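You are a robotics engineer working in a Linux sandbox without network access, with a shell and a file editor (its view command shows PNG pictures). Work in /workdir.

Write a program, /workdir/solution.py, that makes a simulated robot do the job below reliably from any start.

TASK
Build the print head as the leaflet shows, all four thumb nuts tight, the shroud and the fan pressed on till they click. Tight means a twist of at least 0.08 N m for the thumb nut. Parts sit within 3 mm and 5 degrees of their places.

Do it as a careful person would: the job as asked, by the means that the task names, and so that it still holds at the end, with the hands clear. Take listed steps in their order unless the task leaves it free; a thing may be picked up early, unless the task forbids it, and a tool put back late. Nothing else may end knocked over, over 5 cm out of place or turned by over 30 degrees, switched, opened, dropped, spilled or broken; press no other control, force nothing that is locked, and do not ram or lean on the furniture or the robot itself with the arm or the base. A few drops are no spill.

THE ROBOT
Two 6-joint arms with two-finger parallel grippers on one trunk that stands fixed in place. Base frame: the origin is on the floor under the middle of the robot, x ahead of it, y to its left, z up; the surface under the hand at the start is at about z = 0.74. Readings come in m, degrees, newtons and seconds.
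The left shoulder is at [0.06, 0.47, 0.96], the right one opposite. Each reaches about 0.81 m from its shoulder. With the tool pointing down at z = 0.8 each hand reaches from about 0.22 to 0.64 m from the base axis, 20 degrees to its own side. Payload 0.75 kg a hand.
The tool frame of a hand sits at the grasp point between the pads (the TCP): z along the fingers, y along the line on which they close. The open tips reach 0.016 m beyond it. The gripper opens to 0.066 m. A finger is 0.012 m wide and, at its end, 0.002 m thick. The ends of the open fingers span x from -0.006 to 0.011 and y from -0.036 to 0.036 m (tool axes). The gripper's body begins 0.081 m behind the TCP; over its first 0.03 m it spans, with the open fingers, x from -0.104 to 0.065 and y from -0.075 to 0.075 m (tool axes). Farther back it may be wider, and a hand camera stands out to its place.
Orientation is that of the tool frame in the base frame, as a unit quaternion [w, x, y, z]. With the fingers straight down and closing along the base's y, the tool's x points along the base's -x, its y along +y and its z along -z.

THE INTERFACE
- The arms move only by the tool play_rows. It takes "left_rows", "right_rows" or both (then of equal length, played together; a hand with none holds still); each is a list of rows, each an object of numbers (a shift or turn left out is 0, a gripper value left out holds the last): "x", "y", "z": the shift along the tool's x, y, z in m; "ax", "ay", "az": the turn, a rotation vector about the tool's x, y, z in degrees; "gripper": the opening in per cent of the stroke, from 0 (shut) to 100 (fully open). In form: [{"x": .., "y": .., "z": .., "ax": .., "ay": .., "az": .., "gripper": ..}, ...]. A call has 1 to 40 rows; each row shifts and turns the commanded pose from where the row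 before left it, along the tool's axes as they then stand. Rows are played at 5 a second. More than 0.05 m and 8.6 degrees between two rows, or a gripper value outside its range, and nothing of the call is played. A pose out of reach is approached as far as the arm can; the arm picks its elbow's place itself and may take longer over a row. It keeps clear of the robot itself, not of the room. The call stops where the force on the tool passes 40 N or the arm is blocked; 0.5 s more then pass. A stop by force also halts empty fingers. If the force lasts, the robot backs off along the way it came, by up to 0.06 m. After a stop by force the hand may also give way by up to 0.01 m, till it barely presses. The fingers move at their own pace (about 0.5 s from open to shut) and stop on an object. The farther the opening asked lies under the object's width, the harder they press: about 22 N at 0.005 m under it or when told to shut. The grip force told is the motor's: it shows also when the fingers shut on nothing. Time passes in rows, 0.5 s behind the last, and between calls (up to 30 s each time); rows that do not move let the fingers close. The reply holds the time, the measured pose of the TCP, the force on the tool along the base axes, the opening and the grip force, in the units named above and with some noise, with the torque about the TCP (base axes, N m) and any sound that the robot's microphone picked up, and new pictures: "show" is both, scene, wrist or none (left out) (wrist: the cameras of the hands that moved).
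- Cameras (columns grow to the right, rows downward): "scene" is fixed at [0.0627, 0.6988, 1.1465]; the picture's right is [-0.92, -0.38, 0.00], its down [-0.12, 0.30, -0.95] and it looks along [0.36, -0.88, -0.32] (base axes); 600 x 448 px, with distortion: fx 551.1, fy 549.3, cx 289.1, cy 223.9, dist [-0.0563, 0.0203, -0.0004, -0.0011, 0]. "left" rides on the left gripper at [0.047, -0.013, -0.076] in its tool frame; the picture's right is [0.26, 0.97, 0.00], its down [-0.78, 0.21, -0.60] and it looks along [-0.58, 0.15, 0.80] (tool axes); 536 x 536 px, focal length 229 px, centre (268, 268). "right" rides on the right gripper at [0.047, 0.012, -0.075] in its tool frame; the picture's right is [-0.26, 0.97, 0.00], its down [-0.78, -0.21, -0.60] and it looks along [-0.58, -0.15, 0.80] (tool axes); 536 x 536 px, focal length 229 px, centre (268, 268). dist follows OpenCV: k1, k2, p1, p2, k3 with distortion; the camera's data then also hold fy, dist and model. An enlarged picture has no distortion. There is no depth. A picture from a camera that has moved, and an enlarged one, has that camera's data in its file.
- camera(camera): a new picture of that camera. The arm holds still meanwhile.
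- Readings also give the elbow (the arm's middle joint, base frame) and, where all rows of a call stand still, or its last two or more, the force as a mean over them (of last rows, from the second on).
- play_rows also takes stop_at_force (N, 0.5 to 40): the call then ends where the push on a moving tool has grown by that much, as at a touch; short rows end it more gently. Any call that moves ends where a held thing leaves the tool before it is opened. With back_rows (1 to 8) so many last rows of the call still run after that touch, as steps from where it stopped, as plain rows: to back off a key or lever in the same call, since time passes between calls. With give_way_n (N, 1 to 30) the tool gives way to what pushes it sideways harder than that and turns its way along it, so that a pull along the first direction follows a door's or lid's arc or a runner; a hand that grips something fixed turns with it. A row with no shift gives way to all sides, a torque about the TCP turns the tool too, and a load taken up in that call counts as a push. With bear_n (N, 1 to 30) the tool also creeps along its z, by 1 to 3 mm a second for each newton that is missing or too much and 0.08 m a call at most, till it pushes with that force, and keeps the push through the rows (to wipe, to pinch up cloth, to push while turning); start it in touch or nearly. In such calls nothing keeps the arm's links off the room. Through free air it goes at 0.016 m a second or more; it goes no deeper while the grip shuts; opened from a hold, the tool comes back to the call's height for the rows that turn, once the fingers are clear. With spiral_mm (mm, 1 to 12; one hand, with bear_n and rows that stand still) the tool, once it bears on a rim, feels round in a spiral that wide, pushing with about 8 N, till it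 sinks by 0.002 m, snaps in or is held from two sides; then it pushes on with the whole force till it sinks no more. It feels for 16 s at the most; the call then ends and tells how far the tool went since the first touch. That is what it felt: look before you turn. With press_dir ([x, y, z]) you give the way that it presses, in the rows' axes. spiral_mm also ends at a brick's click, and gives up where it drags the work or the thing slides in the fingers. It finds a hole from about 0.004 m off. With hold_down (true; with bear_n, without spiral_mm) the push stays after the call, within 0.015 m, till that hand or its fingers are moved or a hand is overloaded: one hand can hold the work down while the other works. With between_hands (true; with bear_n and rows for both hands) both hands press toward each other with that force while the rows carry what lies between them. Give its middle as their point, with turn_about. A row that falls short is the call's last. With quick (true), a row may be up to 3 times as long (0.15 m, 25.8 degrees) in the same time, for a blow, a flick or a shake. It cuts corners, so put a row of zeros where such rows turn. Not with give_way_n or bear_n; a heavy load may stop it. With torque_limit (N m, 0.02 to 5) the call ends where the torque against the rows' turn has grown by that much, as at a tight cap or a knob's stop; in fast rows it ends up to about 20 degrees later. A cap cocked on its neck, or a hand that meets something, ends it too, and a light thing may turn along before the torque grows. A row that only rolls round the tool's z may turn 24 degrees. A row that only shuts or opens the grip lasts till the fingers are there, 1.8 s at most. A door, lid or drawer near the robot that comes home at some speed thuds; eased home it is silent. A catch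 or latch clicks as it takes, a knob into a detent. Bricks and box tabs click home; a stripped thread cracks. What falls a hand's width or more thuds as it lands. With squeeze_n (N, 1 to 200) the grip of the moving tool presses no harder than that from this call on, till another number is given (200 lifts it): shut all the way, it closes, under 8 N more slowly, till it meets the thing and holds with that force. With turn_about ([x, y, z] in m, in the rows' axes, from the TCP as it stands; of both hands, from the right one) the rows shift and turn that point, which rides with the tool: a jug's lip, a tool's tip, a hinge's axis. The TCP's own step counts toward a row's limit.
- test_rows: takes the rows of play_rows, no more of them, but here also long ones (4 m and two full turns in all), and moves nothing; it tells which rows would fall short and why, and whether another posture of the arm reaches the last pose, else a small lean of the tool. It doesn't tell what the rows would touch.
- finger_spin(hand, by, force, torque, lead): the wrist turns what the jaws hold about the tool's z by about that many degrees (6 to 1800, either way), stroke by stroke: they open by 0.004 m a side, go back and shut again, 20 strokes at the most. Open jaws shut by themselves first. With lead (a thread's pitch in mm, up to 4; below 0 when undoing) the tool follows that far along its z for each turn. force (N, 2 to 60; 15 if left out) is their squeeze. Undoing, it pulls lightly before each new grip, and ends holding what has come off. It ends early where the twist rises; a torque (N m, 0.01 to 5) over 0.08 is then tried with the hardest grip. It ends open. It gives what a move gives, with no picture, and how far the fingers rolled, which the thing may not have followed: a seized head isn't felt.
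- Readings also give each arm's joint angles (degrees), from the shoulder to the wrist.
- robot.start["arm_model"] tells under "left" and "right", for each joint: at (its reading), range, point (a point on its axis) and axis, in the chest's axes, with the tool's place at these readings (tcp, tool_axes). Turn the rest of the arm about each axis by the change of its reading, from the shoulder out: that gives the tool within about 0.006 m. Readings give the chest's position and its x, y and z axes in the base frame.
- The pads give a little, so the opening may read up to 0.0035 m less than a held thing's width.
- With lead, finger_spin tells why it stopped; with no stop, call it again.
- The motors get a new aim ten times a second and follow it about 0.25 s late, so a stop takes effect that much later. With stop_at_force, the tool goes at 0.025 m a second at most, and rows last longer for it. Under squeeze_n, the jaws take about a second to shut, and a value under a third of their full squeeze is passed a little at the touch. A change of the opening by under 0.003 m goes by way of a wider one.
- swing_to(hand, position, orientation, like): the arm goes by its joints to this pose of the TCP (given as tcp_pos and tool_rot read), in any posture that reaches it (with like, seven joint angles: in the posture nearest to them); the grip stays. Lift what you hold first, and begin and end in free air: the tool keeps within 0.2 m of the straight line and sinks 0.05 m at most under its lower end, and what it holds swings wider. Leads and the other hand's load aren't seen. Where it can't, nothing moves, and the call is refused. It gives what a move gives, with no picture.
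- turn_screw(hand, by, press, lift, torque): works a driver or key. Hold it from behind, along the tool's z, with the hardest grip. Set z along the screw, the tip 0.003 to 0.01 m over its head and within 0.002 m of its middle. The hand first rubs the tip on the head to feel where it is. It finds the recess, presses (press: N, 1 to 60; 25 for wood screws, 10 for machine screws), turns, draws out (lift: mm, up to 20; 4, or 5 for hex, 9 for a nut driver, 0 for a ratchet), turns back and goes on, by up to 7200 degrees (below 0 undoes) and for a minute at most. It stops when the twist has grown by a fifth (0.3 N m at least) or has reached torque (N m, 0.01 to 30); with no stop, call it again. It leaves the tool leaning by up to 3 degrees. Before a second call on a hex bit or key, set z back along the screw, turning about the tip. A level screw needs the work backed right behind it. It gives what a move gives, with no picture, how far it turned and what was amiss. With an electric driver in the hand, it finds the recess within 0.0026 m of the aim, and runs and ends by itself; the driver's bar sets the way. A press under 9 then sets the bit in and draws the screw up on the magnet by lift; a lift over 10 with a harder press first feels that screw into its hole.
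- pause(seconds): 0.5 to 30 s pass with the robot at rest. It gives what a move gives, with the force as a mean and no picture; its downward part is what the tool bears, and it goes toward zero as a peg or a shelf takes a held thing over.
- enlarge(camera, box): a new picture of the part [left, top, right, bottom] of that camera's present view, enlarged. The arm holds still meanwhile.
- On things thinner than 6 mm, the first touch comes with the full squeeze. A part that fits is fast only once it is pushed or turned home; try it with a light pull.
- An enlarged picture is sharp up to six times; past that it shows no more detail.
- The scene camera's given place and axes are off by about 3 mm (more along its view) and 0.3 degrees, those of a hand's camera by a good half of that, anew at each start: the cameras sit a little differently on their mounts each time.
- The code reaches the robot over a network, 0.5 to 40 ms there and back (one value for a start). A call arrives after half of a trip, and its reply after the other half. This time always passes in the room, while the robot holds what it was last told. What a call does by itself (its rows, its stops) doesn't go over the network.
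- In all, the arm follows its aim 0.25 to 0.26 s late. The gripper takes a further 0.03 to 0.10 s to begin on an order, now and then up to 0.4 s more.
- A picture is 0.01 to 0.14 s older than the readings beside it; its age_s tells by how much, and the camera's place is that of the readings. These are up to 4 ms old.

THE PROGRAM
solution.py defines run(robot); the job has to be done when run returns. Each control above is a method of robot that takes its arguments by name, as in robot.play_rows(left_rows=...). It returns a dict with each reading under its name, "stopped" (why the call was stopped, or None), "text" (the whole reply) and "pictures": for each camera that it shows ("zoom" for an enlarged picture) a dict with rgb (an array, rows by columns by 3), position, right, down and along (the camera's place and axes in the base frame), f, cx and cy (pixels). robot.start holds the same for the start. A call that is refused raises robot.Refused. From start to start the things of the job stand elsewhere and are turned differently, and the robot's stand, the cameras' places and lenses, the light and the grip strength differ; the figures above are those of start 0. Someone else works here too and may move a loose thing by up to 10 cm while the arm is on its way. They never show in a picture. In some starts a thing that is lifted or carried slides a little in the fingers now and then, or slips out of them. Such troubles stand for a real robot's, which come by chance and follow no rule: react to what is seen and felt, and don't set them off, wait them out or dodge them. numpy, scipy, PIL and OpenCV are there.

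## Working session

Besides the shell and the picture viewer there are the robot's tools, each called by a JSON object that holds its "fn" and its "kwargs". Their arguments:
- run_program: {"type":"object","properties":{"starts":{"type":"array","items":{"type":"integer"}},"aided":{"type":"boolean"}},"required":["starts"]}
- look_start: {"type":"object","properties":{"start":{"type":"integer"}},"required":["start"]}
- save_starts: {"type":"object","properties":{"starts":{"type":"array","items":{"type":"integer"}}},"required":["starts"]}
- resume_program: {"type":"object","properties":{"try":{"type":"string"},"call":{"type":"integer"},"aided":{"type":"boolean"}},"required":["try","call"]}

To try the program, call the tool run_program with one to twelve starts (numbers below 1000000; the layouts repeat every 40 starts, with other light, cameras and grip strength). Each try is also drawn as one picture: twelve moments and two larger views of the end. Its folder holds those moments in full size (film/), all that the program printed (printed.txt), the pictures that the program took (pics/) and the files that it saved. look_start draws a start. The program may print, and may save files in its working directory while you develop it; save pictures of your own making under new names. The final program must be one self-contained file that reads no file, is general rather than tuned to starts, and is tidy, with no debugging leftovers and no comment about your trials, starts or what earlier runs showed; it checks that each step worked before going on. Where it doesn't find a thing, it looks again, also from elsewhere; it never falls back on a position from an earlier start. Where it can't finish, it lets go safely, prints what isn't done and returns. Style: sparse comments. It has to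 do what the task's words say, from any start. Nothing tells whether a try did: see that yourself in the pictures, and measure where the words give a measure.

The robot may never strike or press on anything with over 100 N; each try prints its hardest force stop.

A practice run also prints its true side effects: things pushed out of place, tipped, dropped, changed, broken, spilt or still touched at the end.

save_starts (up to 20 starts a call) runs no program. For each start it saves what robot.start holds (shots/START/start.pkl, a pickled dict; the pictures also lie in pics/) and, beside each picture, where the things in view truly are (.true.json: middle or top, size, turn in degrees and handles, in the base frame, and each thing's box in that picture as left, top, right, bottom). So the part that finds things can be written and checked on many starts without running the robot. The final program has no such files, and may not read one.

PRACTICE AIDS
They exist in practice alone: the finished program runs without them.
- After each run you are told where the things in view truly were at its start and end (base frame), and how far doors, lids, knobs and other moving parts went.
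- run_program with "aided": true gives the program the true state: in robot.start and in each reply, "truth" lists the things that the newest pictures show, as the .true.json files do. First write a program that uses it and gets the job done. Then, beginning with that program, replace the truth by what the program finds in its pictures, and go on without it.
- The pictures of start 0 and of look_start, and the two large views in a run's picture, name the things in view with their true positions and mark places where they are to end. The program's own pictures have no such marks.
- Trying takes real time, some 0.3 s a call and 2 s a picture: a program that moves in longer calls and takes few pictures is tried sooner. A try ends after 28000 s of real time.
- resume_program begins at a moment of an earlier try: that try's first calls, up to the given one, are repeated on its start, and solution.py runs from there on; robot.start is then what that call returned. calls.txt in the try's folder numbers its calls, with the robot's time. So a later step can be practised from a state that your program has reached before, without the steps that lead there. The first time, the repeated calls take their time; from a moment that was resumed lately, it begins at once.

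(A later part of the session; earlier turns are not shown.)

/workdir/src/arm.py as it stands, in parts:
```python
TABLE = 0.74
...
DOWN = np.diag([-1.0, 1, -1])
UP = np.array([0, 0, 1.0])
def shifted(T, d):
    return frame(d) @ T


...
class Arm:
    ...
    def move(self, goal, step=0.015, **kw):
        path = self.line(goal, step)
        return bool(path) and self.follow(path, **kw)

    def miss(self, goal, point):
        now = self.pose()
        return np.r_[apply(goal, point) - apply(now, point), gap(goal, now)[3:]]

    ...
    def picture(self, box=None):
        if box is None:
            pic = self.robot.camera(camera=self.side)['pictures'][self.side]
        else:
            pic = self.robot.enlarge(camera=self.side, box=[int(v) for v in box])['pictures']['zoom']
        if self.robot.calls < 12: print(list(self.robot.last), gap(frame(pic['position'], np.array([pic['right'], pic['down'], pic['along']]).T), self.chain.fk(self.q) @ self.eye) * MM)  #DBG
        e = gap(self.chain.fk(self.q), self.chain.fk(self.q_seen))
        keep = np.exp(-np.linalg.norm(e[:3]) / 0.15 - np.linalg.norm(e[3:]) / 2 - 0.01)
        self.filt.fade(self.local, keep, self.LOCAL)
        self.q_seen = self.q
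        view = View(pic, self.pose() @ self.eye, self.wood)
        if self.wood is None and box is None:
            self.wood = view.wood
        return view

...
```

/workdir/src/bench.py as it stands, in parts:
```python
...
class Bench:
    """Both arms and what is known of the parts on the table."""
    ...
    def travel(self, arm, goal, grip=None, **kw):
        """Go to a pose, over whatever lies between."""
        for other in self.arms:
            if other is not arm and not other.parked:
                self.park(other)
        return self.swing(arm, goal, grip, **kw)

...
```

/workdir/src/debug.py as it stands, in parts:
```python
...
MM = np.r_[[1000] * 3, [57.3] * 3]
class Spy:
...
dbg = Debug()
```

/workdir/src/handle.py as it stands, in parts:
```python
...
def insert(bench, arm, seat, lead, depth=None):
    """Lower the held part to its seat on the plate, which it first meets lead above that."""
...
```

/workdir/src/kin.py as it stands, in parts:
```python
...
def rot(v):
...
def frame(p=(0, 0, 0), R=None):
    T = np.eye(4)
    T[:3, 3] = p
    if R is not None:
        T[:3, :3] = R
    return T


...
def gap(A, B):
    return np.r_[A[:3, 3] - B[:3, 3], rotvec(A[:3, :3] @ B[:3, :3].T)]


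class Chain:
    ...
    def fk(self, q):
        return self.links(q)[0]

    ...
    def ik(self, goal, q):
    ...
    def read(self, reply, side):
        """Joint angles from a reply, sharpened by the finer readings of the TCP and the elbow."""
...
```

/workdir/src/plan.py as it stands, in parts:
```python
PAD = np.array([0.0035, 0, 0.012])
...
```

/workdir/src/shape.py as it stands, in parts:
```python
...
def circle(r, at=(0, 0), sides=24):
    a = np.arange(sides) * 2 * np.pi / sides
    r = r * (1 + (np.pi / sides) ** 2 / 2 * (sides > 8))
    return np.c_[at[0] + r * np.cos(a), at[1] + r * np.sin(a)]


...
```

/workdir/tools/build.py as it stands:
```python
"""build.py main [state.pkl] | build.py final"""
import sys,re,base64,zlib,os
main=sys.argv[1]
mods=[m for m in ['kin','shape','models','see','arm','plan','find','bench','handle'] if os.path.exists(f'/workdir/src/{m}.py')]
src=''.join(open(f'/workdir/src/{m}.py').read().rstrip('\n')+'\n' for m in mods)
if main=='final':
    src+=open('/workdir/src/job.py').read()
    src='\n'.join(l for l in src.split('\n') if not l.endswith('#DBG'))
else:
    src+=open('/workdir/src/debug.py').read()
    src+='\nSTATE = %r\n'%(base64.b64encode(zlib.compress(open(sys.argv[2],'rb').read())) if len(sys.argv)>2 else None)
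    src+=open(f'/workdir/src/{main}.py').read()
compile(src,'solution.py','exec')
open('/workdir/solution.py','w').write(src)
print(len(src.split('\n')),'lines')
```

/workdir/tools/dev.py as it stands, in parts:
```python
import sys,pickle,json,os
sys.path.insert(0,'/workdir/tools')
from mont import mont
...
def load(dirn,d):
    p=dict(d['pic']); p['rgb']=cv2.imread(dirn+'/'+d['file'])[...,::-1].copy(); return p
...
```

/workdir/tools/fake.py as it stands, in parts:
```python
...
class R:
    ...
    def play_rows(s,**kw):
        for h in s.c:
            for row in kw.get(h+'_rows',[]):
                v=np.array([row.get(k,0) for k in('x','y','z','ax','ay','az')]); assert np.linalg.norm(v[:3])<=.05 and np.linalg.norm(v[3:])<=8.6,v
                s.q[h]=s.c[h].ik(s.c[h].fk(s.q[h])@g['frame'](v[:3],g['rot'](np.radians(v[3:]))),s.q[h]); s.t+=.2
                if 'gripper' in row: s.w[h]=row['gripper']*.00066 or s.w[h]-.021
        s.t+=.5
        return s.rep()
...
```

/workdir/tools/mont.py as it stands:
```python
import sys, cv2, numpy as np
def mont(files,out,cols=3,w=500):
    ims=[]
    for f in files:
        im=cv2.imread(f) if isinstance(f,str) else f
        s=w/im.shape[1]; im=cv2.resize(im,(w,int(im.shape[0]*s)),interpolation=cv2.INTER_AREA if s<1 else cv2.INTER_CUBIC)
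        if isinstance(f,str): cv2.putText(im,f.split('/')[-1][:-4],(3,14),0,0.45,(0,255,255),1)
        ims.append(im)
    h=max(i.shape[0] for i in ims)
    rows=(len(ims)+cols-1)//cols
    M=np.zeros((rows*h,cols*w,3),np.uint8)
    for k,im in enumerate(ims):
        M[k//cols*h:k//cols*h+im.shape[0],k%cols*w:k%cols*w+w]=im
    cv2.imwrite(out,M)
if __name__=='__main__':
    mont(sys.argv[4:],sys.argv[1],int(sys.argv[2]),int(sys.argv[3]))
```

```bash
cd /workdir; cut -c1-210 runs/008_start0/printed.txt | head -120
```

```text
['stopped', 'text', 'taken', 'truth', 'pictures'] [ 0.24  0.48  0.52 -0.01 -0.07 -0.02]
   pic 1 (call 3, 4 s) plate 0.71/271 s1 [-8.3, -6.3, -1.0]; mount 0.85/400 s2 [2.5, -0.1, 2.6]; hotend 0.63/247 s1 [-1.0, 1.4, 0.1]; nut 0.84/70 s1 [1.0, -0.4, -3.1]; nut 0.69/70 s0 [1.1, -1.3, -2.3] +3/3
['stopped', 'text', '1.42 times; it has an f, cx and cy of its own', 'truth', 'pictures'] [ 0.14  0.98  0.42 -0.06 -0.02 -0.09]
['stopped', 'text', 'taken', 'truth', 'pictures'] [-0.03 -0.01 -0.2   0.09 -0.09 -0.07]
   pic 2 (call 6, 5 s) plate 0.65/136 s1 [1.5, 0.3, 1.1]; mount 0.85/400 s2 [-2.0, 0.3, 2.2]; hotend 0.67/242 s1 [-0.1, -0.4, -0.9]; wheel 0.91/102 s0 [-0.7, -0.5, 0.3]; wheel 0.90/102 s0 [-0.3, -0.4, -0.9] +3/
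['stopped', 'text', '1.42 times; it has an f, cx and cy of its own', 'truth', 'pictures'] [ 0.27 -0.71 -0.4   0.04 -0.15  0.05]
['stopped', 'text', 'taken', 'truth', 'pictures'] [ 1.77  0.59 -0.05 -0.06 -0.09  0.01]
   pic 3 (call 9, 8 s) plate 0.77/295 s3 [-2.7, -1.4, -0.1]; mount 0.87/400 s2 [-0.6, 0.1, 1.5]; shroud 0.69/255 s3 [0.9, -0.6, -2.4]; hotend 0.64/231 s2 [0.7, 0.6, -0.0]; fan 0.81/219 s2 [-3.1, -1.4, -1.3] +9/
['stopped', 'text', '1.42 times; it has an f, cx and cy of its own', 'truth', 'pictures'] [ 1.87  0.89 -0.15  0.   -0.12 -0.13]
fingers left [0.95, 0.94, 0.91] [[-1.7, 0.3, -0.1], [-1.7, 0.3, -0.1], [-1.6, 0.3, -0.2]]
left [-0.19  0.16 -0.35  0.85 -0.37  2.83] [ 0.81 -0.08 -1.78] [ 1.65 -0.31  0.14  0.02  0.01 -0.03]
   pic 4 (call 13, 14 s) plate 0.79/392 s1 [0.9, -4.1, -2.1]; mount 0.79/400 s1 [0.0, -0.2, 1.0]; shroud 0.73/128 s3 [-0.5, -2.3, 0.4]; fan 0.87/202 s1 [0.9, -0.3, -2.4]; nut 0.83/70 s3 [2.7, -0.3, -2.3] +5/5
   pic 5 (call 16, 16 s) plate 0.75/342 s1 [-0.8, 0.7, 0.2]; mount 0.84/266 s0 [0.1, -0.2, 0.3]; hotend 0.65/160 s10 [0.7, -0.6, -2.6]; fan 0.92/218 s2 [-0.8, 0.3, 0.1]; wheel 0.94/102 s1 [0.1, 0.4, -0.8] +8/8
   pic 6 (call 19, 19 s) plate 0.76/317 s5 [3.2, -0.8, 0.5]; shroud 0.72/125 s3 [0.3, -0.8, 0.6]; hotend 0.72/220 s7 [0.4, -0.1, -2.3]; fan 0.93/176 s1 [0.5, -0.3, 0.3]; wheel 0.95/102 s0 [0.2, -0.3, 0.2] +7/7
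fingers right [0.96, 0.9, 0.84] [[1.9, -1.3, 1.6], [1.9, -1.3, 1.6], [1.9, -1.3, 1.7]]
right [-0.21 -0.18  0.22  2.36 -0.59  0.7 ] [0.33 1.42 2.36] [-1.91  1.31 -1.62 -0.02 -0.02  0.03]
== plate right 0 [ 0.04 -0.03  0.03]
   pic 7 (call 22, 21 s) plate 0.82/202 s9 [0.2, 2.3, 3.1]; mount 0.75/338 s4 [0.0, 1.5, 0.6]; shroud 0.69/181 s1 [-0.0, -0.4, -0.5]; wheel 0.86/102 s2 [0.5, -0.1, -0.4]; wheel 0.90/31 s2 [0.2, -0.1, -0.4] +2/2
   pic 8 (call 24, 22 s) plate 0.79/183 s3 [0.1, -0.3, 1.0]; mount 0.70/321 s1 [-0.0, 0.3, 0.0]; shroud 0.71/87 s2 [-0.2, 0.1, -0.5]; wheel 0.81/35 s1 [0.2, -0.0, -0.1]; hex 0.73/93 s2 [0.1, 0.5, -1.1] +0/0
    settle [ 0.35  0.35  3.57  0.04 -0.13  0.21]
    settle [ 0.15  0.99  4.22  0.21 -0.12  0.18]
    settle [ 0.8   0.26  3.98  0.17 -0.07  0.12]
    TRUE plate [0.445, -0.043, 0.761] yaw -87.0 tilt 0 [0.74, 0.781] mine [445.4 -42.6 740. ]
    closed 0.0037 [ 0.58 -0.35  3.22  0.1  -0.04  0.12]
    grip 0.92/57 s1 [-46.22   6.49  22.51] moved [-0.09 -0.69 -0.18  0.7  -0.08  0.3 ] w 0.0037
   pic 9 (call 32, 29 s)  +0/0
    down [ 1.12 -0.77 -1.35 -0.17  0.1   0.01] [-0.6  0.   3.7]
   pic 10 (call 36, 32 s) plate 0.83/148 s2 [-0.7, 0.2, 1.2]; mount 0.59/16 s0 [-0.4, 0.4, 0.1]; shroud 0.70/70 s0 [0.0, 0.1, -0.2]; fan 0.89/175 s1 [0.2, 0.4, 0.4]; wheel 0.89/88 s1 [0.4, -0.1, -0.1] +3/3
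    TRUE plate [0.428, -0.099, 0.76] yaw -86.0 tilt 0 [0.74, 0.78] mine [428.6 -99.1 740. ]
== round [ 0.54 -0.12] right cost 7.8 tilt 20 plan 1.1 s
   pic 11 (call 38, 35 s) plate 0.64/97 s3 [-0.7, 0.6, 1.5]; shroud 0.63/93 s2 [0.2, -0.6, 0.5]; nut 0.91/70 s1 [0.8, 0.2, -1.1]; round 0.73/71 s2 [1.5, -0.4, -1.7] +0/0
   pic 12 (call 40, 36 s) plate 0.78/58 s1 [-0.0, 0.2, 0.7]; shroud 0.56/67 s0 [-0.1, 0.0, -0.2]; nut 0.90/69 s2 [0.8, -0.2, -1.0]; round 0.69/71 s2 [0.8, 0.1, -1.3] +0/0
    settle [ 0.09  0.12 -0.2  -0.14  0.22  0.1 ]
    TRUE round [0.537, -0.117, 0.744] yaw 172.0 tilt 0 [0.74, 0.749] mine [ 536.8 -118.1  740. ]
    closed 0.0109 [ 0.27  0.4   0.7  -0.02  0.08  0.12]
   pic 13 (call 45, 40 s) plate 0.81/189 s5 [-0.2, -0.8, 1.8]; !mount 0.42/125 s1 [-0.4, 0.4, 0.5]; hotend 0.81/50 s12 [0.7, -0.3, -2.1]; wheel 0.89/38 s3 [0.4, -0.2, -0.4]; nut 0.87/33 s1 [0.3, 0.6, -0.7] +1/1
    grip 0.55/54 s2 [ 5.75  0.36 19.17] moved [ 0.35  0.36  0.65 -0.21  0.3   0.26] w 0.0109
   pic 14 (call 46, 40 s) plate 0.86/27 s2 [0.2, 0.1, 0.2] +0/0
   pic 15 (call 48, 41 s) plate 0.78/186 s1 [-0.3, -0.3, 0.2]; mount 0.46/134 s4 [-0.1, 0.5, 0.8]; hotend 0.50/40 s5 [0.1, -0.1, -0.8]; wheel 0.76/30 s4 [0.3, -0.2, -0.4]; nut 0.77/25 s1 [-0.1, 0.0, -0.3] +1/1
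    settle [-0.47 -1.41 -5.88  0.02  0.01 -0.31]
    settle [-1.67 -1.9  -2.18 -0.26  0.39  0.02]
    settle [-0.44 -0.62  0.22 -0.12  0.3   0.04]
    settle [-0.02 -0.54  0.61 -0.13  0.21  0.06]
    TRUE round [0.456, -0.056, 0.786] yaw -161.0 tilt 1 [0.782, 0.791] mine [455.1 -56.1 780.7]
    TRUE plate [0.428, -0.099, 0.76] yaw -86.0 tilt 0 [0.74, 0.78] mine [428.1 -98.7 740. ]
    in [-3.93 -4.17 -6.46 -0.74  0.73  0.26] [-7.8 -7.6  5.4]
   pic 16 (call 54, 46 s) !plate 0.47/179 s57 [-1.3, -1.4, -2.0]; !mount 0.41/135 s2 [-0.3, 0.5, 0.5]; hotend 0.88/41 s2 [-0.3, -0.4, -0.4]; hex 0.63/93 s1 [-0.3, 0.7, -0.8] +0/0
    settle [-0.88 -0.16  2.96  0.21  0.28 -0.26]
    settle [ 0.8   1.23  3.16  0.37 -0.01  0.08]
    settle [ 2.04  1.24  2.96  0.34 -0.43  0.19]
    settle [ 1.35  1.25  2.42  0.41 -0.19 -0.12]
    settle [ 1.04  0.91  1.92  0.32 -0.2   0.05]
    settle [ 0.15  0.35  1.03  0.32  0.06 -0.08]
    TRUE round [0.455, -0.057, 0.786] yaw -162.0 tilt 14 [0.78, 0.793] mine [454.9 -57.  780.3]
    TRUE plate [0.425, -0.103, 0.76] yaw -86.0 tilt 0 [0.74, 0.78] mine [428.1 -98.7 740. ]
    in [-1.8  -1.83 -5.51 -0.59  0.58  0.31] [-0.2  0.2  8.3]
   pic 17 (call 62, 51 s) !plate 0.23/177 s8 [-0.6, -0.5, -0.5]; !mount 0.31/138 s1 [-0.3, 0.5, 0.2]; hotend 0.86/39 s1 [0.2, 0.2, 0.2]; wheel 0.79/16 s0 [-0.0, 0.1, 0.1]; hex 0.66/93 s3 [-0.1, 0.8, -0.6] +0/0
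    settle [ 0.43  0.89  4.36  0.38  0.04 -0.28]
    settle [ 1.01  0.87  4.16  0.39 -0.22 -0.01]
    settle [ 0.99  0.72  3.89  0.33 -0.25  0.05]
    settle [ 1.47  1.24  4.09  0.46 -0.4   0.07]
    settle [ 1.54  1.1   4.3   0.34 -0.41  0.19]
    settle [ 1.55  0.35  3.58  0.21 -0.48  0.21]
    TRUE round [0.453, -0.058, 0.784] yaw -165.0 tilt 27 [0.776, 0.792] mine [453.1 -57.5 777.9]
    TRUE plate [0.424, -0.105, 0.76] yaw -86.0 tilt 0 [0.74, 0.78] mine [428.1 -98.7 740. ]
    in [-0.79 -1.77 -3.92 -0.38  0.45  0.35] [-2.5 -2.2  4.5]
    home [ 0.76  0.28 -3.31  0.24  0.11 -0.26] [-7.2 -7.6  8.1]
   pic 18 (call 73, 60 s) !plate 0.24/260 s2 [1.2, -0.1, 0.1]; mount 0.72/335 s9 [-0.5, 1.2, 1.1]; wheel 0.79/18 s1 [0.1, -0.2, -0.3]; hex 0.65/93 s2 [-0.2, 0.5, -1.0] +0/0
    TRUE round [0.455, -0.058, 0.75] yaw -160.0 tilt 0 [0.746, 0.755] mine [455.1 -56.7 743. ]
    TRUE plate [0.421, -0.107, 0.76] yaw -86.0 tilt 0 [0.74, 0.78] mine [428.1 -98.8 740. ]
== round [0.31 0.08] right cost 7.3 tilt 10 plan 0.8 s
   pic 19 (call 75, 63 s) hotend 0.63/104 s2 [-1.3, -0.7, -0.8]; wheel 0.86/28 s1 [0.5, 0.5, -0.7]; wheel 0.83/102 s2 [0.0, 0.3, -0.3]; hex 0.73/93 s2 [2.3, 1.2, -2.2]; hex 0.74/64 s0 [0.3, -0.1, -0.4] +1/1
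   pic 20 (call 77, 65 s) hotend 0.73/90 s1 [0.2, -0.4, -0.1]; wheel 0.80/102 s1 [0.4, 0.3, 0.0]; hex 0.69/93 s3 [2.3, 1.2, -1.8]; round 0.78/72 s1 [0.4, -0.0, -0.9] +0/0
    settle [ 1.35 -1.62  0.05 -0.22  0.    0.11]
    settle [ 0.49 -1.58  0.26 -0.21  0.26 -0.03]
    settle [-0.42 -1.17  0.1  -0.11  0.46 -0.04]
    TRUE round [0.304, 0.084, 0.744] yaw -10.0 tilt 0 [0.74, 0.749] mine [304.7  83.3 740. ]
    closed 0.0109 [-0.22 -0.64  0.37 -0.11  0.48 -0.12]
   pic 21 (call 84, 74 s) !plate 0.30/228 s47 [-3.9, -6.0, 5.2]; shroud 0.70/40 s0 [0.9, -0.0, -0.1]; fan 0.85/79 s0 [-0.2, 0.5, 0.4]; wheel 0.83/58 s2 [0.1, -2.1, 0.0]; nut 0.87/69 s2 [1.3, -0.2, -0.1] +2/2
    grip 0.61/51 s1 [ 5.73  0.27 18.6 ] moved [ 0.45  0.23  0.38 -0.07  0.65  0.09] w 0.0109
   pic 22 (call 85, 74 s) !plate 0.08/49 s0 [-0.1, -0.1, 0.0] +0/0
   pic 23 (call 87, 75 s) !plate 0.21/180 s1 [1.1, 0.0, 0.2]; shroud 0.70/35 s0 [0.2, 0.2, -0.2]; fan 0.79/53 s2 [0.3, -0.5, -0.2]; wheel 0.87/71 s1 [0.4, -0.8, 0.1]; nut 0.90/51 s0 [0.3, 0.0, -0.4] +2/2
    settle [-0.56 -0.89 -5.54 -0.63  0.51  0.25]
    settle [ 0.15  1.65  0.43  0.28  0.16 -0.01]
    settle [-0.27  1.03  1.67  0.26  0.09  0.03]
    settle [ 0.76 -0.69  1.11  0.18  0.11 -0.02]
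    settle [ 0.67 -0.78  0.82  0.19  0.12 -0.01]
    settle [ 0.96 -0.59  0.75  0.24  0.06 -0.  ]
    TRUE round [0.46, -0.136, 0.786] yaw -100.0 tilt 1 [0.781, 0.79] mine [ 460.2 -135.8  780.6]
    TRUE plate [0.421, -0.107, 0.76] yaw -86.0 tilt 0 [0.74, 0.78] mine [428.1 -98.7 740. ]
    in [ 0.08  0.04 -0.29 -0.19  0.14 -0.03] [-0.1  1.   5.2]
    home [-3.47 -1.33 -2.67 -0.23  0.48 -0.14] [ 0.1 -0.9  7.1]
   pic 24 (call 98, 84 s) !plate 0.17/226 s2 [-1.9, -0.9, -0.1]; shroud 0.76/136 s1 [0.4, -0.0, -0.2]; wheel 0.89/92 s1 [1.1, -2.0, -0.7]; nut 0.73/21 s2 [0.1, 0.3, 0.4]; nut 0.90/60 s2 [-0.5, -0.1, 0.2] +1/1
    TRUE round [0.47, -0.14, 0.746] yaw -95.0 tilt 90 [0.74, 0.752] mine [ 461.  -136.3  743. ]
    TRUE plate [0.417, -0.112, 0.76] yaw -94.0 tilt 0 [0.74, 0.78] mine [428.1 -98.7 740. ]
== hex [ 0.36 -0.03] right cost 6.1 tilt 0 plan 1.0 s
   pic 25 (call 100, 90 s) !plate 0.11/238 s0 [0.1, 1.0, 0.3]; mount 0.76/39 s0 [-0.2, 0.7, 0.2]; hotend 0.69/188 s3 [0.2, -0.3, -1.4]; wheel 0.90/71 s1 [-0.3, 0.2, 0.3]; wheel 0.86/89 s0 [-0.1, -0.1, -0.0] +1/
   pic 26 (call 102, 92 s) !plate 0.14/170 s10 [-3.0, -3.9, -0.4]; hotend 0.71/146 s1 [0.5, 0.1, -0.1]; wheel 0.90/25 s0 [-0.1, 0.1, 0.1]; wheel 0.92/101 s1 [0.0, -0.1, 0.4]; hex 0.71/93 s1 [0.0, 0.5, -1.5] +0/
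    settle [-0.74 -0.91 -1.2  -0.09  0.46 -0.12]
    settle [ 0.74  1.48  2.36  0.05  0.13 -0.02]
    settle [ 1.27  1.59  1.95  0.15 -0.02 -0.01]
    TRUE hex [0.363, -0.03, 0.745] yaw -70.0 tilt 0 [0.74, 0.749] mine [364.  -30.6 740. ]
    closed 0.0112 [ 1.03  0.64  1.32  0.01  0.18 -0.02]
   pic 27 (call 110, 98 s) !plate 0.16/232 s10 [-4.3, -1.9, -0.1]; mount 0.87/18 s1 [-0.1, 0.7, 0.6]; hotend 0.62/125 s1 [0.2, 0.0, -0.6]; fan 0.95/79 s1 [-0.5, -0.2, 0.7] +0/0
    grip 0.72/55 s2 [ 2.51 -0.14 17.45] moved [-0.72 -0.16  0.77  0.12 -1.39  0.29] w 0.0112
   pic 28 (call 111, 98 s) !plate 0.09/57 s11 [-3.4, -2.2, -0.1] +0/0
   pic 29 (call 113, 98 s) !plate 0.16/223 s10 [-4.3, -1.8, 0.1]; hotend 0.60/128 s0 [0.2, 0.0, -0.0]; fan 0.94/85 s1 [0.0, 0.3, -0.0] +0/0
    settle [ 1.15  0.38 -2.86 -0.12  0.16  0.12]
    settle [0.31 0.13 1.9  0.07 0.24 0.07]
    TRUE hex [0.395, -0.061, 0.785] yaw -70.0 tilt 2 [0.78, 0.79] mine [394.9 -61.2 779.4]
    TRUE plate [0.417, -0.112, 0.76] yaw -94.0 tilt 0 [0.74, 0.78] mine [428.1 -98.7 740. ]
    in [-0.53 -1.87 -6.09 -0.25  0.21  0.18] [-7.7 -9.5 11.4]
   pic 30 (call 117, 101 s) !plate 0.17/208 s11 [-4.3, -1.8, -0.1]; hotend 0.62/128 s1 [0.1, 0.0, -0.4]; fan 0.95/70 s1 [-0.1, -0.3, 0.1] +0/0
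    settle [ 0.19  0.26  4.15 -0.04 -0.    0.12]
    settle [ 1.03  1.85  3.18  0.43 -0.31  0.07]
    settle [ 0.51  1.83  2.79  0.43 -0.23  0.06]
    settle [ 0.36  1.41  2.03  0.41 -0.18  0.1 ]
    settle [ 0.02  0.69  1.92  0.25 -0.09  0.09]
    TRUE hex [0.395, -0.062, 0.785] yaw -70.0 tilt 2 [0.781, 0.79] mine [395.2 -61.7 779.4]
    TRUE plate [0.417, -0.113, 0.76] yaw -93.0 tilt 0 [0.74, 0.78] mine [428.1 -98.7 740. ]
```

```bash
cd /workdir; cat > tools/ov.py <<'E'
"""ov.py run cols width n n n ... : overlays"""
import sys; sys.path.insert(0,'/workdir/tools')
import cv2,pickle,numpy as np,glob
from mont import mont
def ov(d,n,w,g=.7,plain=False):
    im=cv2.imread(f'{d}/r{n:03d}.png'); m=pickle.load(open(f'{d}/r{n:03d}.pkl','rb'))
    s=w/im.shape[1]; im=cv2.resize((255*(im/255.)**g).astype(np.uint8),None,fx=s,fy=s,interpolation=cv2.INTER_CUBIC)
    for uv,good in ([] if plain else m['fits']):
        for u,v in (uv+.5)*s-.5: cv2.circle(im,(int(u*16),int(v*16)),12,[(0,0,255),(0,255,0),(255,0,255)][int(good)],-1,cv2.LINE_AA,4)
    cv2.putText(im,str(n),(3,16),0,.6,(0,255,255),2)
    return im
if __name__=='__main__':
    d=glob.glob(f'/workdir/runs/{sys.argv[1]}*')[0]; w=int(sys.argv[3])
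    mont([ov(d,int(n.rstrip('p')),w,plain=n.endswith('p')) for n in sys.argv[4:]],'/workdir/view/ov.png',int(sys.argv[2]),w)
E
python3 tools/ov.py 008 3 600 8 9 12 13 14 18; ls runs/008_start0/film
```

```text
00_0s.png
01_12s.png
02_24s.png
03_35s.png
04_46s.png
05_57s.png
06_74s.png
07_90s.png
08_101s.png
09_113s.png
10_126s.png
11_138s.png
```

View /workdir/view/ov.png

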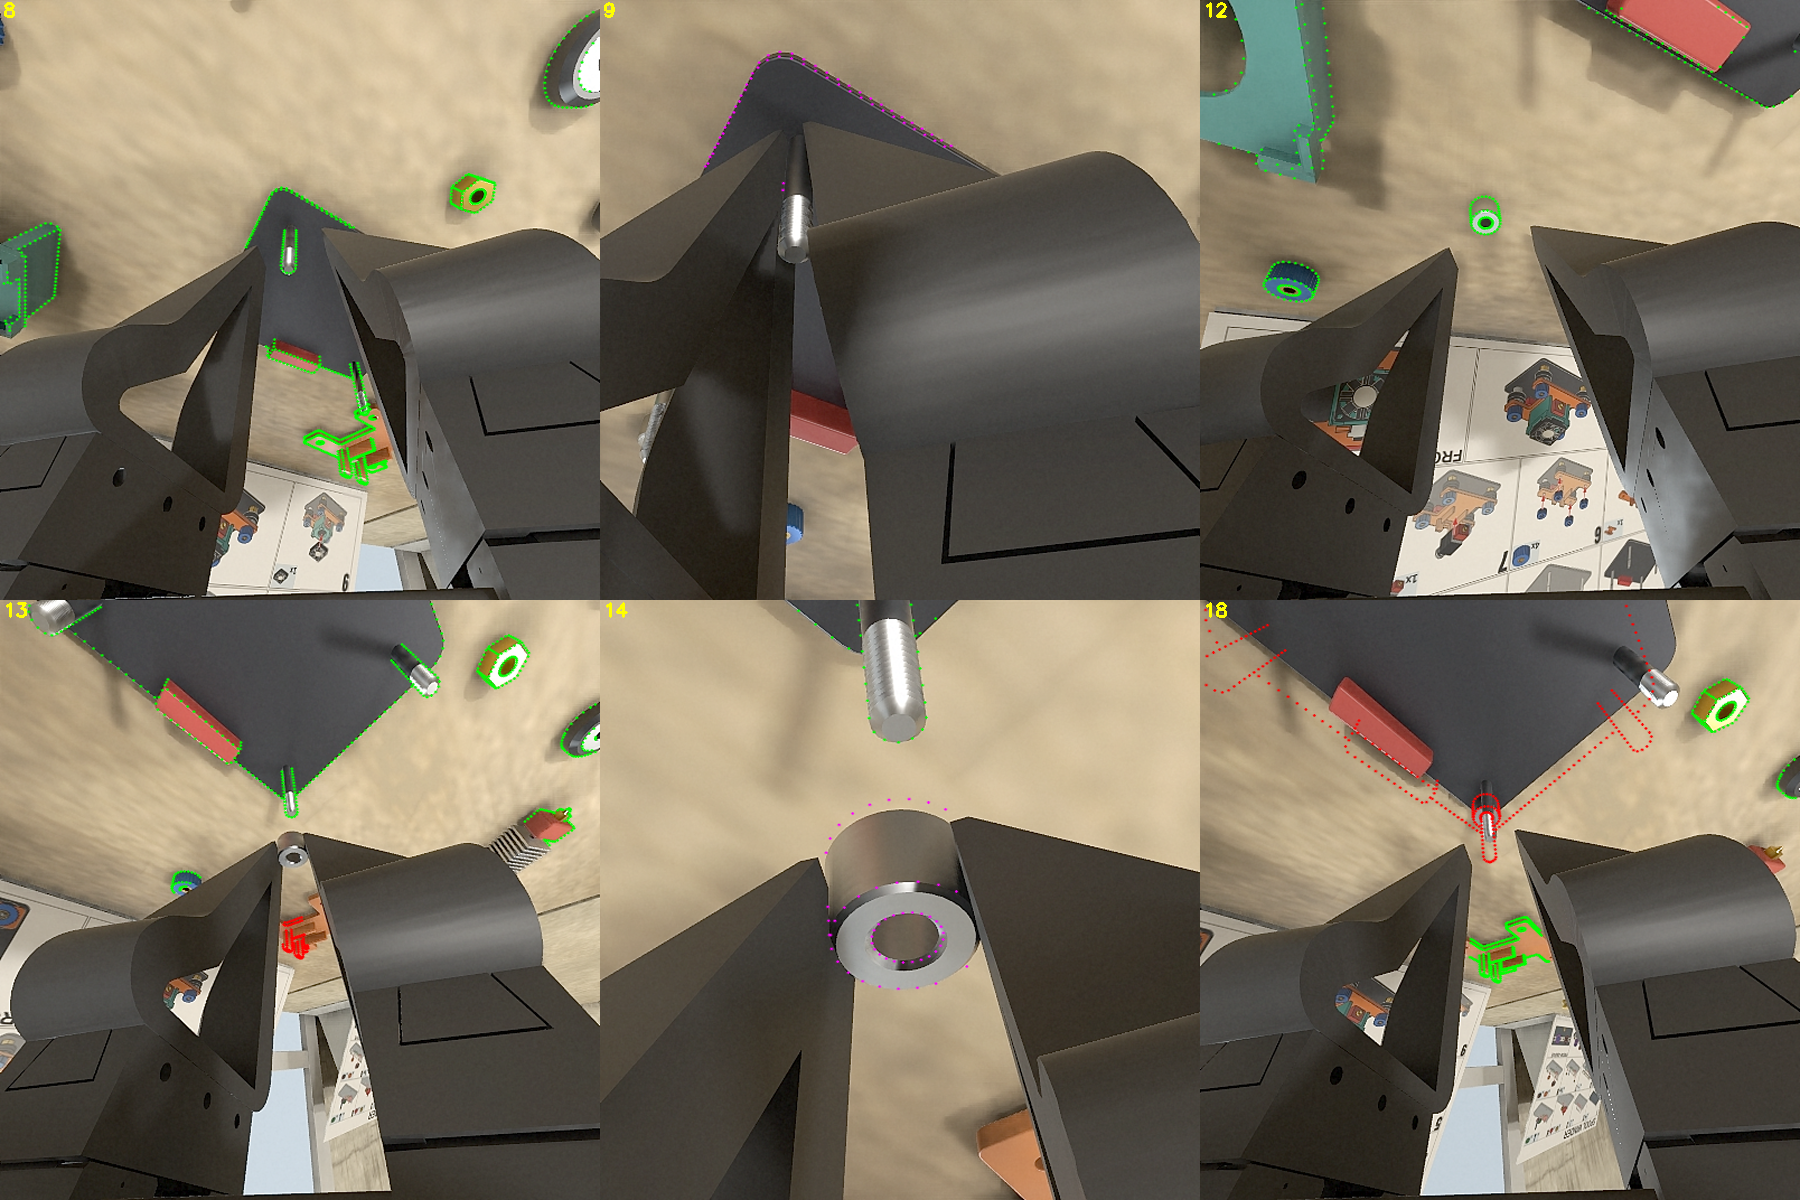

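```bash
cd /workdir; python3 - <<'E'
s=open('/workdir/src/arm.py').read()
s=s.replace("""        if self.robot.calls < 12: print(list(self.robot.last), gap(frame(pic['position'], np.array([pic['right'], pic['down'], pic['along']]).T), self.chain.fk(self.q) @ self.eye) * MM)  #DBG
""","")
open('/workdir/src/arm.py','w').write(s)
E
cat > src/t2.py <<'E'


def run(robot):
    robot = dbg.robot = Spy(robot)
    bench = Bench(robot)
    rng = np.random.default_rng(0)
    log = []
    for arm in bench.arms:
        cmd = {'T': arm.chain.fk(arm.q), 'q': arm.q.copy()}
        def play(rows, arm=arm, cmd=cmd, **kw):
            qs = []
            for r in rows:
                v = np.array([r.get(k, 0) for k in ('x', 'y', 'z', 'ax', 'ay', 'az')])
                cmd['T'] = cmd['T'] @ frame(v[:3], rot(np.radians(v[3:])))
                cmd['q'] = arm.chain.ik(cmd['T'], cmd['q'])
                qs.append(cmd['q'])
            r1 = robot.play_rows(**{arm.side + '_rows': rows}, **kw)
            r2 = robot.play_rows(**{arm.side + '_rows': [{'x': 0}]})
            log.append((arm.side, tag[0], np.array(qs), arm.chain.read(r1, arm.side), arm.chain.read(r2, arm.side), r2[arm.side + '_force'], r2['clock']))
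            return r2
        arm.play = play
    tag = ['park']
    for arm, sites in ((bench.arms[1], 6), (bench.arms[0], 2)):
        for r, az, tilt, roll in [(0.55, 0.85, 0, 0), (0.42, 0.5, 0, 1), (0.585, 0.9, 0, -1.5), (0.62, 0.8, 20, 0), (0.5, 1.1, 0, 2.5), (0.7, 0.8, 38, 0)][:sites]:
            az *= -arm.sign
            T = frame([0.06 + r * np.cos(az), 0.47 * arm.sign + r * np.sin(az), TABLE + 0.075], rot([0, 0, az + roll]) @ rot([0, -np.radians(tilt), 0]) @ DOWN)
            tag[0] = 'travel'
            bench.travel(arm, shifted(T, UP * 0.045))
            for name, d, step in (('d31', (0, 0, 14), 15), ('d14', (0, 0, 0), 15), ('u12', (0, 0, 12), 15), ('d11', (0, 0, 1), 15), ('x2', (2, 0, 0), 15), ('y2', (0, 2, -1), 15),
                                  ('back', (0, 0, -2), 15), ('slow', (0, 0, -12), 3), ('u40', (0, 0, 28), 15)):
                tag[0] = name
                goal = shifted(T, np.array(d) / 1000)
                arm.move(goal, step / 1000)
                print(arm.side, r, name, arm.miss(goal, PAD) * MM)
    pickle.dump(log, open('log.pkl', 'wb'))
    print('.\n' * 40)
E
python3 tools/build.py t2; python3 tools/fake.py 0 | tail -45 | head -3
```

```text
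1229 lines
left 0.42 y2 [-0.02 -0.04  0.   -0.01  0.01  0.01]
left 0.42 back [-0.02 -0.04  0.   -0.01  0.01  0.01]
left 0.42 slow [-0.02 -0.04  0.   -0.01  0.01  0.01]
```

{"fn": "run_program", "kwargs": {"starts": [0,5]}}

```text
start 0: the program ran to its end; ended at 155 s after 164 calls; force stops 0; side effects: none; picture: runs/009_start0/film.png
truly, at the start (base frame, m): carriage plate middle [0.445, -0.043, 0.76], turned -86.0 degrees; round spacer middle [0.537, -0.117, 0.744], turned 172.0 degrees; carriage wheel middle [0.318, -0.034, 0.745], turned -101.0 degrees; round spacer middle [0.305, 0.084, 0.744], turned -10.0 degrees; carriage wheel middle [0.33, 0.032, 0.745], turned 40.0 degrees; hex spacer middle [0.445, 0.201, 0.744], turned -169.0 degrees; carriage wheel middle [0.573, -0.312, 0.745], turned 93.0 degrees; hex spacer middle [0.364, -0.03, 0.744], turned -70.0 degrees; carriage wheel middle [0.499, -0.299, 0.745], turned 24.0 degrees; hot end mount middle [0.551, 0.09, 0.753], turned -101.0 degrees; hot end middle [0.369, 0.099, 0.751], turned -56.0 degrees; thumb nut middle [0.571, -0.043, 0.745], turned 142.0 degrees; thumb nut middle [0.605, -0.195, 0.745], turned 30.0 degrees; thumb nut middle [0.362, -0.221, 0.745], turned 172.0 degrees; thumb nut middle [0.414, -0.201, 0.745], turned -3.0 degrees; fan shroud middle [0.499, -0.192, 0.755], turned 91.0 degrees
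truly, at the end (base frame, m): carriage plate middle [0.445, -0.043, 0.76], turned -86.0 degrees; round spacer middle [0.537, -0.117, 0.744], turned 172.0 degrees; carriage wheel middle [0.318, -0.034, 0.745], turned -101.0 degrees; round spacer middle [0.305, 0.084, 0.744], turned -10.0 degrees; carriage wheel middle [0.33, 0.032, 0.745], turned 40.0 degrees; hex spacer middle [0.445, 0.201, 0.744], turned -169.0 degrees; carriage wheel middle [0.573, -0.312, 0.745], turned 93.0 degrees; hex spacer middle [0.364, -0.03, 0.744], turned -70.0 degrees; carriage wheel middle [0.499, -0.299, 0.745], turned 24.0 degrees; hot end mount middle [0.551, 0.09, 0.753], turned -101.0 degrees; hot end middle [0.369, 0.099, 0.751], turned -56.0 degrees; thumb nut middle [0.571, -0.043, 0.745], turned 142.0 degrees; thumb nut middle [0.605, -0.195, 0.745], turned 30.0 degrees; thumb nut middle [0.362, -0.221, 0.745], turned 172.0 degrees; thumb nut middle [0.414, -0.201, 0.745], turned -3.0 degrees; fan shroud middle [0.499, -0.192, 0.755], turned 91.0 degrees
18 -0.09  0.03  0.09  0.13]
right 0.585 u40 [ 2.14 -1.26  4.49 -0.03 -0.43  0.1 ]
right 0.62 d31 [-1.02  0.92 -4.77 -0.43  0.12  0.  ]
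right 0.62 d14 [ 0.77  1.51  2.87  0.08 -0.13  0.04]
right 0.62 u12 [ 2.17  2.52  7.91  0.58 -0.62 -0.05]
right 0.62 d11 [-0.21 -0.01 -2.59 -0.04  0.05  0.02]
right 0.62 x2 [-1.47 -0.05 -1.98 -0.54  0.06  0.02]
right 0.62 y2 [-2.65  0.77 -2.71 -0.35  0.4  -0.06]
right 0.62 back [-1.87 -0.83 -0.92 -0.4   0.41 -0.03]
right 0.62 slow [-1.67  0.18 -0.62  0.05  0.19 -0.02]
right 0.62 u40 [-0.67 -0.85  2.17  0.1  -0.28 -0.  ]
right 0.5 d31 [-0.47 -0.16 -5.35 -0.46  0.15  0.05]
right 0.5 d14 [-0.55  1.71  2.07  0.31  0.18 -0.02]
right 0.5 u12 [ 0.44  0.29  3.22  0.55 -0.03 -0.12]
right 0.5 d11 [ 0.25 -0.09 -2.5  -0.24  0.36 -0.12]
right 0.5 x2 [ 0.34  0.67 -0.37 -0.05  0.18 -0.07]
right 0.5 y2 [ 0.07  1.17 -1.47 -0.2   0.2  -0.12]
right 0.5 back [-0.23 -1.23 -3.5  -0.04  0.28 -0.08]
right 0.5 slow [-0.65 -1.25 -1.78 -0.16  0.25  0.03]
right 0.5 u40 [ 0.1  -0.53  0.95 -0.14  0.25 -0.03]
right 0.7 d31 [-1.   -1.15 -0.02 -0.16  0.04  0.11]
right 0.7 d14 [ 0.23  0.75  4.16  0.22 -0.03  0.02]
right 0.7 u12 [ 1.02  0.6   6.51  0.08 -0.25  0.04]
right 0.7 d11 [ 1.02  2.91  1.38  0.09 -0.09  0.03]
right 0.7 x2 [-0.67 -1.11 -6.43  0.05  0.12 -0.04]
right 0.7 y2 [-2.53 -0.76 -4.75 -0.23  0.43  0.06]
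right 0.7 back [ 0.27 -0.33  3.82 -0.19  0.03 -0.01]
right 0.7 slow [-2.11 -0.03 -1.8  -0.31  0.35  0.38]
right 0.7 u40 [-0.35  0.04  7.07  0.26 -0.14 -0.05]
left 0.55 d31 [ 0.21  0.72 -0.33 -0.1  -0.2   0.2 ]
left 0.55 d14 [-1.6   1.4  -0.19  0.2   0.21  0.19]
left 0.55 u12 [-1.37 -0.07  0.27  0.3   0.35  0.16]
left 0.55 d11 [ 5.15 -2.89  0.8  -0.14 -0.62  0.16]
left 0.55 x2 [ 2.94 -1.16  1.88 -0.29 -0.37  0.09]
left 0.55 y2 [0.38 1.04 0.73 0.17 0.1  0.14]
left 0.55 back [1.35 1.39 0.01 0.02 0.2  0.25]
left 0.55 slow [ 0.95  0.29  1.8  -0.15 -0.35  0.23]
left 0.55 u40 [-1.76  1.88  2.59  0.15  0.2   0.31]
left 0.42 d31 [-3.1   1.3  -2.71  0.4   0.54 -0.1 ]
left 0.42 d14 [-0.14 -0.55 -0.7   0.28  0.42 -0.09]
left 0.42 u12 [ 1.87 -1.7   1.66 -0.22 -0.16 -0.09]
left 0.42 d11 [ 0.61  0.58  1.48 -0.05 -0.31  0.07]
left 0.42 x2 [ 1.22 -1.64  1.82 -0.44 -0.08  0.3 ]
left 0.42 y2 [ 0.29  0.03 -0.12  0.11 -0.15 -0.2 ]
left 0.42 back [ 0.72 -1.77  0.9  -0.   -0.3  -0.2 ]
left 0.42 slow [ 1.06 -1.4   1.99 -0.51 -0.2  -0.09]
left 0.42 u40 [ 1.93 -1.09  0.46  0.01 -0.24 -0.2 ]
.
.
.
.
.
.
.
.
.
.
.
.
.
.
.
.
.
.
.
.
.
.
.
.
.
.
.
.
.
.
.
.
.
.
.
.
.
.
.
.

start 5: the program ran to its end; ended at 157 s after 164 calls; force stops 0; side effects: none; picture: runs/009_start5/film.png
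truly, at the start (base frame, m): carriage plate middle [0.456, -0.006, 0.76], turned -90.0 degrees; round spacer middle [0.273, 0.013, 0.744], turned -120.0 degrees; carriage wheel middle [0.462, -0.232, 0.745], turned 89.0 degrees; round spacer middle [0.553, 0.092, 0.744], turned 62.0 degrees; carriage wheel middle [0.356, -0.127, 0.745], turned -111.0 degrees; hex spacer middle [0.531, 0.041, 0.744], turned 51.0 degrees; carriage wheel middle [0.437, -0.142, 0.745], turned 63.0 degrees; hex spacer middle [0.292, 0.245, 0.744], turned 126.0 degrees; carriage wheel middle [0.634, 0.059, 0.745], turned -95.0 degrees; hot end mount middle [0.441, 0.182, 0.753], turned -11.0 degrees; hot end middle [0.596, -0.018, 0.751], turned 57.0 degrees; thumb nut middle [0.451, -0.093, 0.745], turned -162.0 degrees; thumb nut middle [0.501, -0.098, 0.745], turned -3.0 degrees; thumb nut middle [0.365, -0.06, 0.745], turned -23.0 degrees; thumb nut middle [0.588, 0.058, 0.745], turned 7.0 degrees; fan shroud middle [0.541, -0.196, 0.755], turned 159.0 degrees
truly, at the end (base frame, m): carriage plate middle [0.456, -0.006, 0.76], turned -90.0 degrees; round spacer middle [0.273, 0.013, 0.744], turned -120.0 degrees; carriage wheel middle [0.462, -0.232, 0.745], turned 89.0 degrees; round spacer middle [0.553, 0.092, 0.744], turned 62.0 degrees; carriage wheel middle [0.356, -0.127, 0.745], turned -111.0 degrees; hex spacer middle [0.531, 0.041, 0.744], turned 51.0 degrees; carriage wheel middle [0.437, -0.142, 0.745], turned 63.0 degrees; hex spacer middle [0.292, 0.245, 0.744], turned 126.0 degrees; carriage wheel middle [0.634, 0.059, 0.745], turned -95.0 degrees; hot end mount middle [0.441, 0.182, 0.753], turned -11.0 degrees; hot end middle [0.596, -0.018, 0.751], turned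 57.0 degrees; thumb nut middle [0.451, -0.093, 0.745], turned -162.0 degrees; thumb nut middle [0.501, -0.098, 0.745], turned -3.0 degrees; thumb nut middle [0.365, -0.06, 0.745], turned -23.0 degrees; thumb nut middle [0.588, 0.058, 0.745], turned 7.0 degrees; fan shroud middle [0.541, -0.196, 0.755], turned 159.0 degrees
04 -0.12  0.06]
right 0.585 u40 [-0.02  1.    3.03  0.36 -0.22  0.06]
right 0.62 d31 [-0.23 -0.69 -6.05 -0.45  0.35  0.09]
right 0.62 d14 [ 1.65  1.4   2.33  0.18 -0.17 -0.38]
right 0.62 u12 [ 2.35  2.42  7.46  0.43 -0.48  0.16]
right 0.62 d11 [ 0.08 -0.5  -2.2  -0.25  0.08  0.25]
right 0.62 x2 [ 0.82 -1.11 -2.44 -0.12 -0.42  0.14]
right 0.62 y2 [-0.69 -2.03 -2.4  -0.45  0.18  0.25]
right 0.62 back [-0.44 -0.35  1.39 -0.11  0.15  0.13]
right 0.62 slow [ 0.4  -0.75 -0.98 -0.37 -0.11  0.22]
right 0.62 u40 [-0.09  0.04  3.02  0.06 -0.23 -0.04]
right 0.5 d31 [ 1.43 -2.19 -4.14 -0.63  0.21 -0.05]
right 0.5 d14 [ 1.1  -0.41  0.92  0.08  0.01 -0.15]
right 0.5 u12 [ 0.84  0.45  2.32  0.26 -0.15 -0.21]
right 0.5 d11 [ 0.13 -1.67 -2.28 -0.72  0.14  0.04]
right 0.5 x2 [ 0.42  0.44 -0.78  0.04 -0.27  0.04]
right 0.5 y2 [ 0.29  0.59  0.27  0.13 -0.08 -0.01]
right 0.5 back [ 0.24  0.44  1.64  0.23  0.08 -0.05]
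right 0.5 slow [ 1.03  0.22  0.74  0.29 -0.05 -0.27]
right 0.5 u40 [ 1.   -0.12  2.05 -0.12 -0.26 -0.04]
right 0.7 d31 [-1.21 -0.99 -0.9  -0.49 -0.18  0.35]
right 0.7 d14 [-1.9   0.11  1.61  0.08  0.25  0.08]
right 0.7 u12 [ 1.27  2.14 11.18  0.91 -0.71  0.08]
right 0.7 d11 [-0.47  0.48 -0.09  0.07  0.13  0.16]
right 0.7 x2 [-0.51 -0.89 -4.48 -0.44  0.23  0.11]
right 0.7 y2 [-2.41  0.18 -4.91 -0.38  0.27  0.28]
right 0.7 back [ 0.23 -1.55 -1.6  -0.24  0.04 -0.07]
right 0.7 slow [-1.1   0.48 -3.45 -0.03  0.25  0.12]
right 0.7 u40 [ 0.78  1.75  5.77  0.29 -0.02  0.  ]
left 0.55 d31 [ 0.42  0.5   0.27  0.14 -0.18  0.29]
left 0.55 d14 [-0.54  1.74 -0.87  0.25 -0.08  0.19]
left 0.55 u12 [ 1.2   0.51  3.86 -0.28 -0.17  0.16]
left 0.55 d11 [-0.04  2.94 -3.96  0.43  0.42 -0.12]
left 0.55 x2 [ 2.31  1.87 -1.8   0.19  0.04 -0.01]
left 0.55 y2 [ 0.76  1.42  0.18  0.25  0.16 -0.01]
left 0.55 back [-0.32  0.05 -2.1   0.26  0.15  0.12]
left 0.55 slow [ 0.21  1.09 -1.64  0.15  0.    0.06]
left 0.55 u40 [-0.27  1.29  1.26  0.29  0.15  0.06]
left 0.42 d31 [-0.58  1.54 -2.11  0.58  0.11 -0.43]
left 0.42 d14 [ 0.05  0.37 -0.68  0.09  0.04 -0.38]
left 0.42 u12 [ 1.02  0.44 -0.26 -0.17 -0.23  0.16]
left 0.42 d11 [ 0.4   1.46 -1.6   0.31  0.02 -0.12]
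left 0.42 x2 [ 1.64  0.82  1.53  0.16 -0.4  -0.24]
left 0.42 y2 [ 0.37  1.15  0.16 -0.   -0.2  -0.04]
left 0.42 back [ 1.76 -0.52  2.25 -0.09 -0.41 -0.09]
left 0.42 slow [ 0.72  0.75  1.4  -0.15 -0.1  -0.02]
left 0.42 u40 [ 1.39  0.97  0.95  0.23 -0.37  0.05]
.
.
.
.
.
.
.
.
.
.
.
.
.
.
.
.
.
.
.
.
.
.
.
.
.
.
.
.
.
.
.
.
.
.
.
.
.
.
.
.
```

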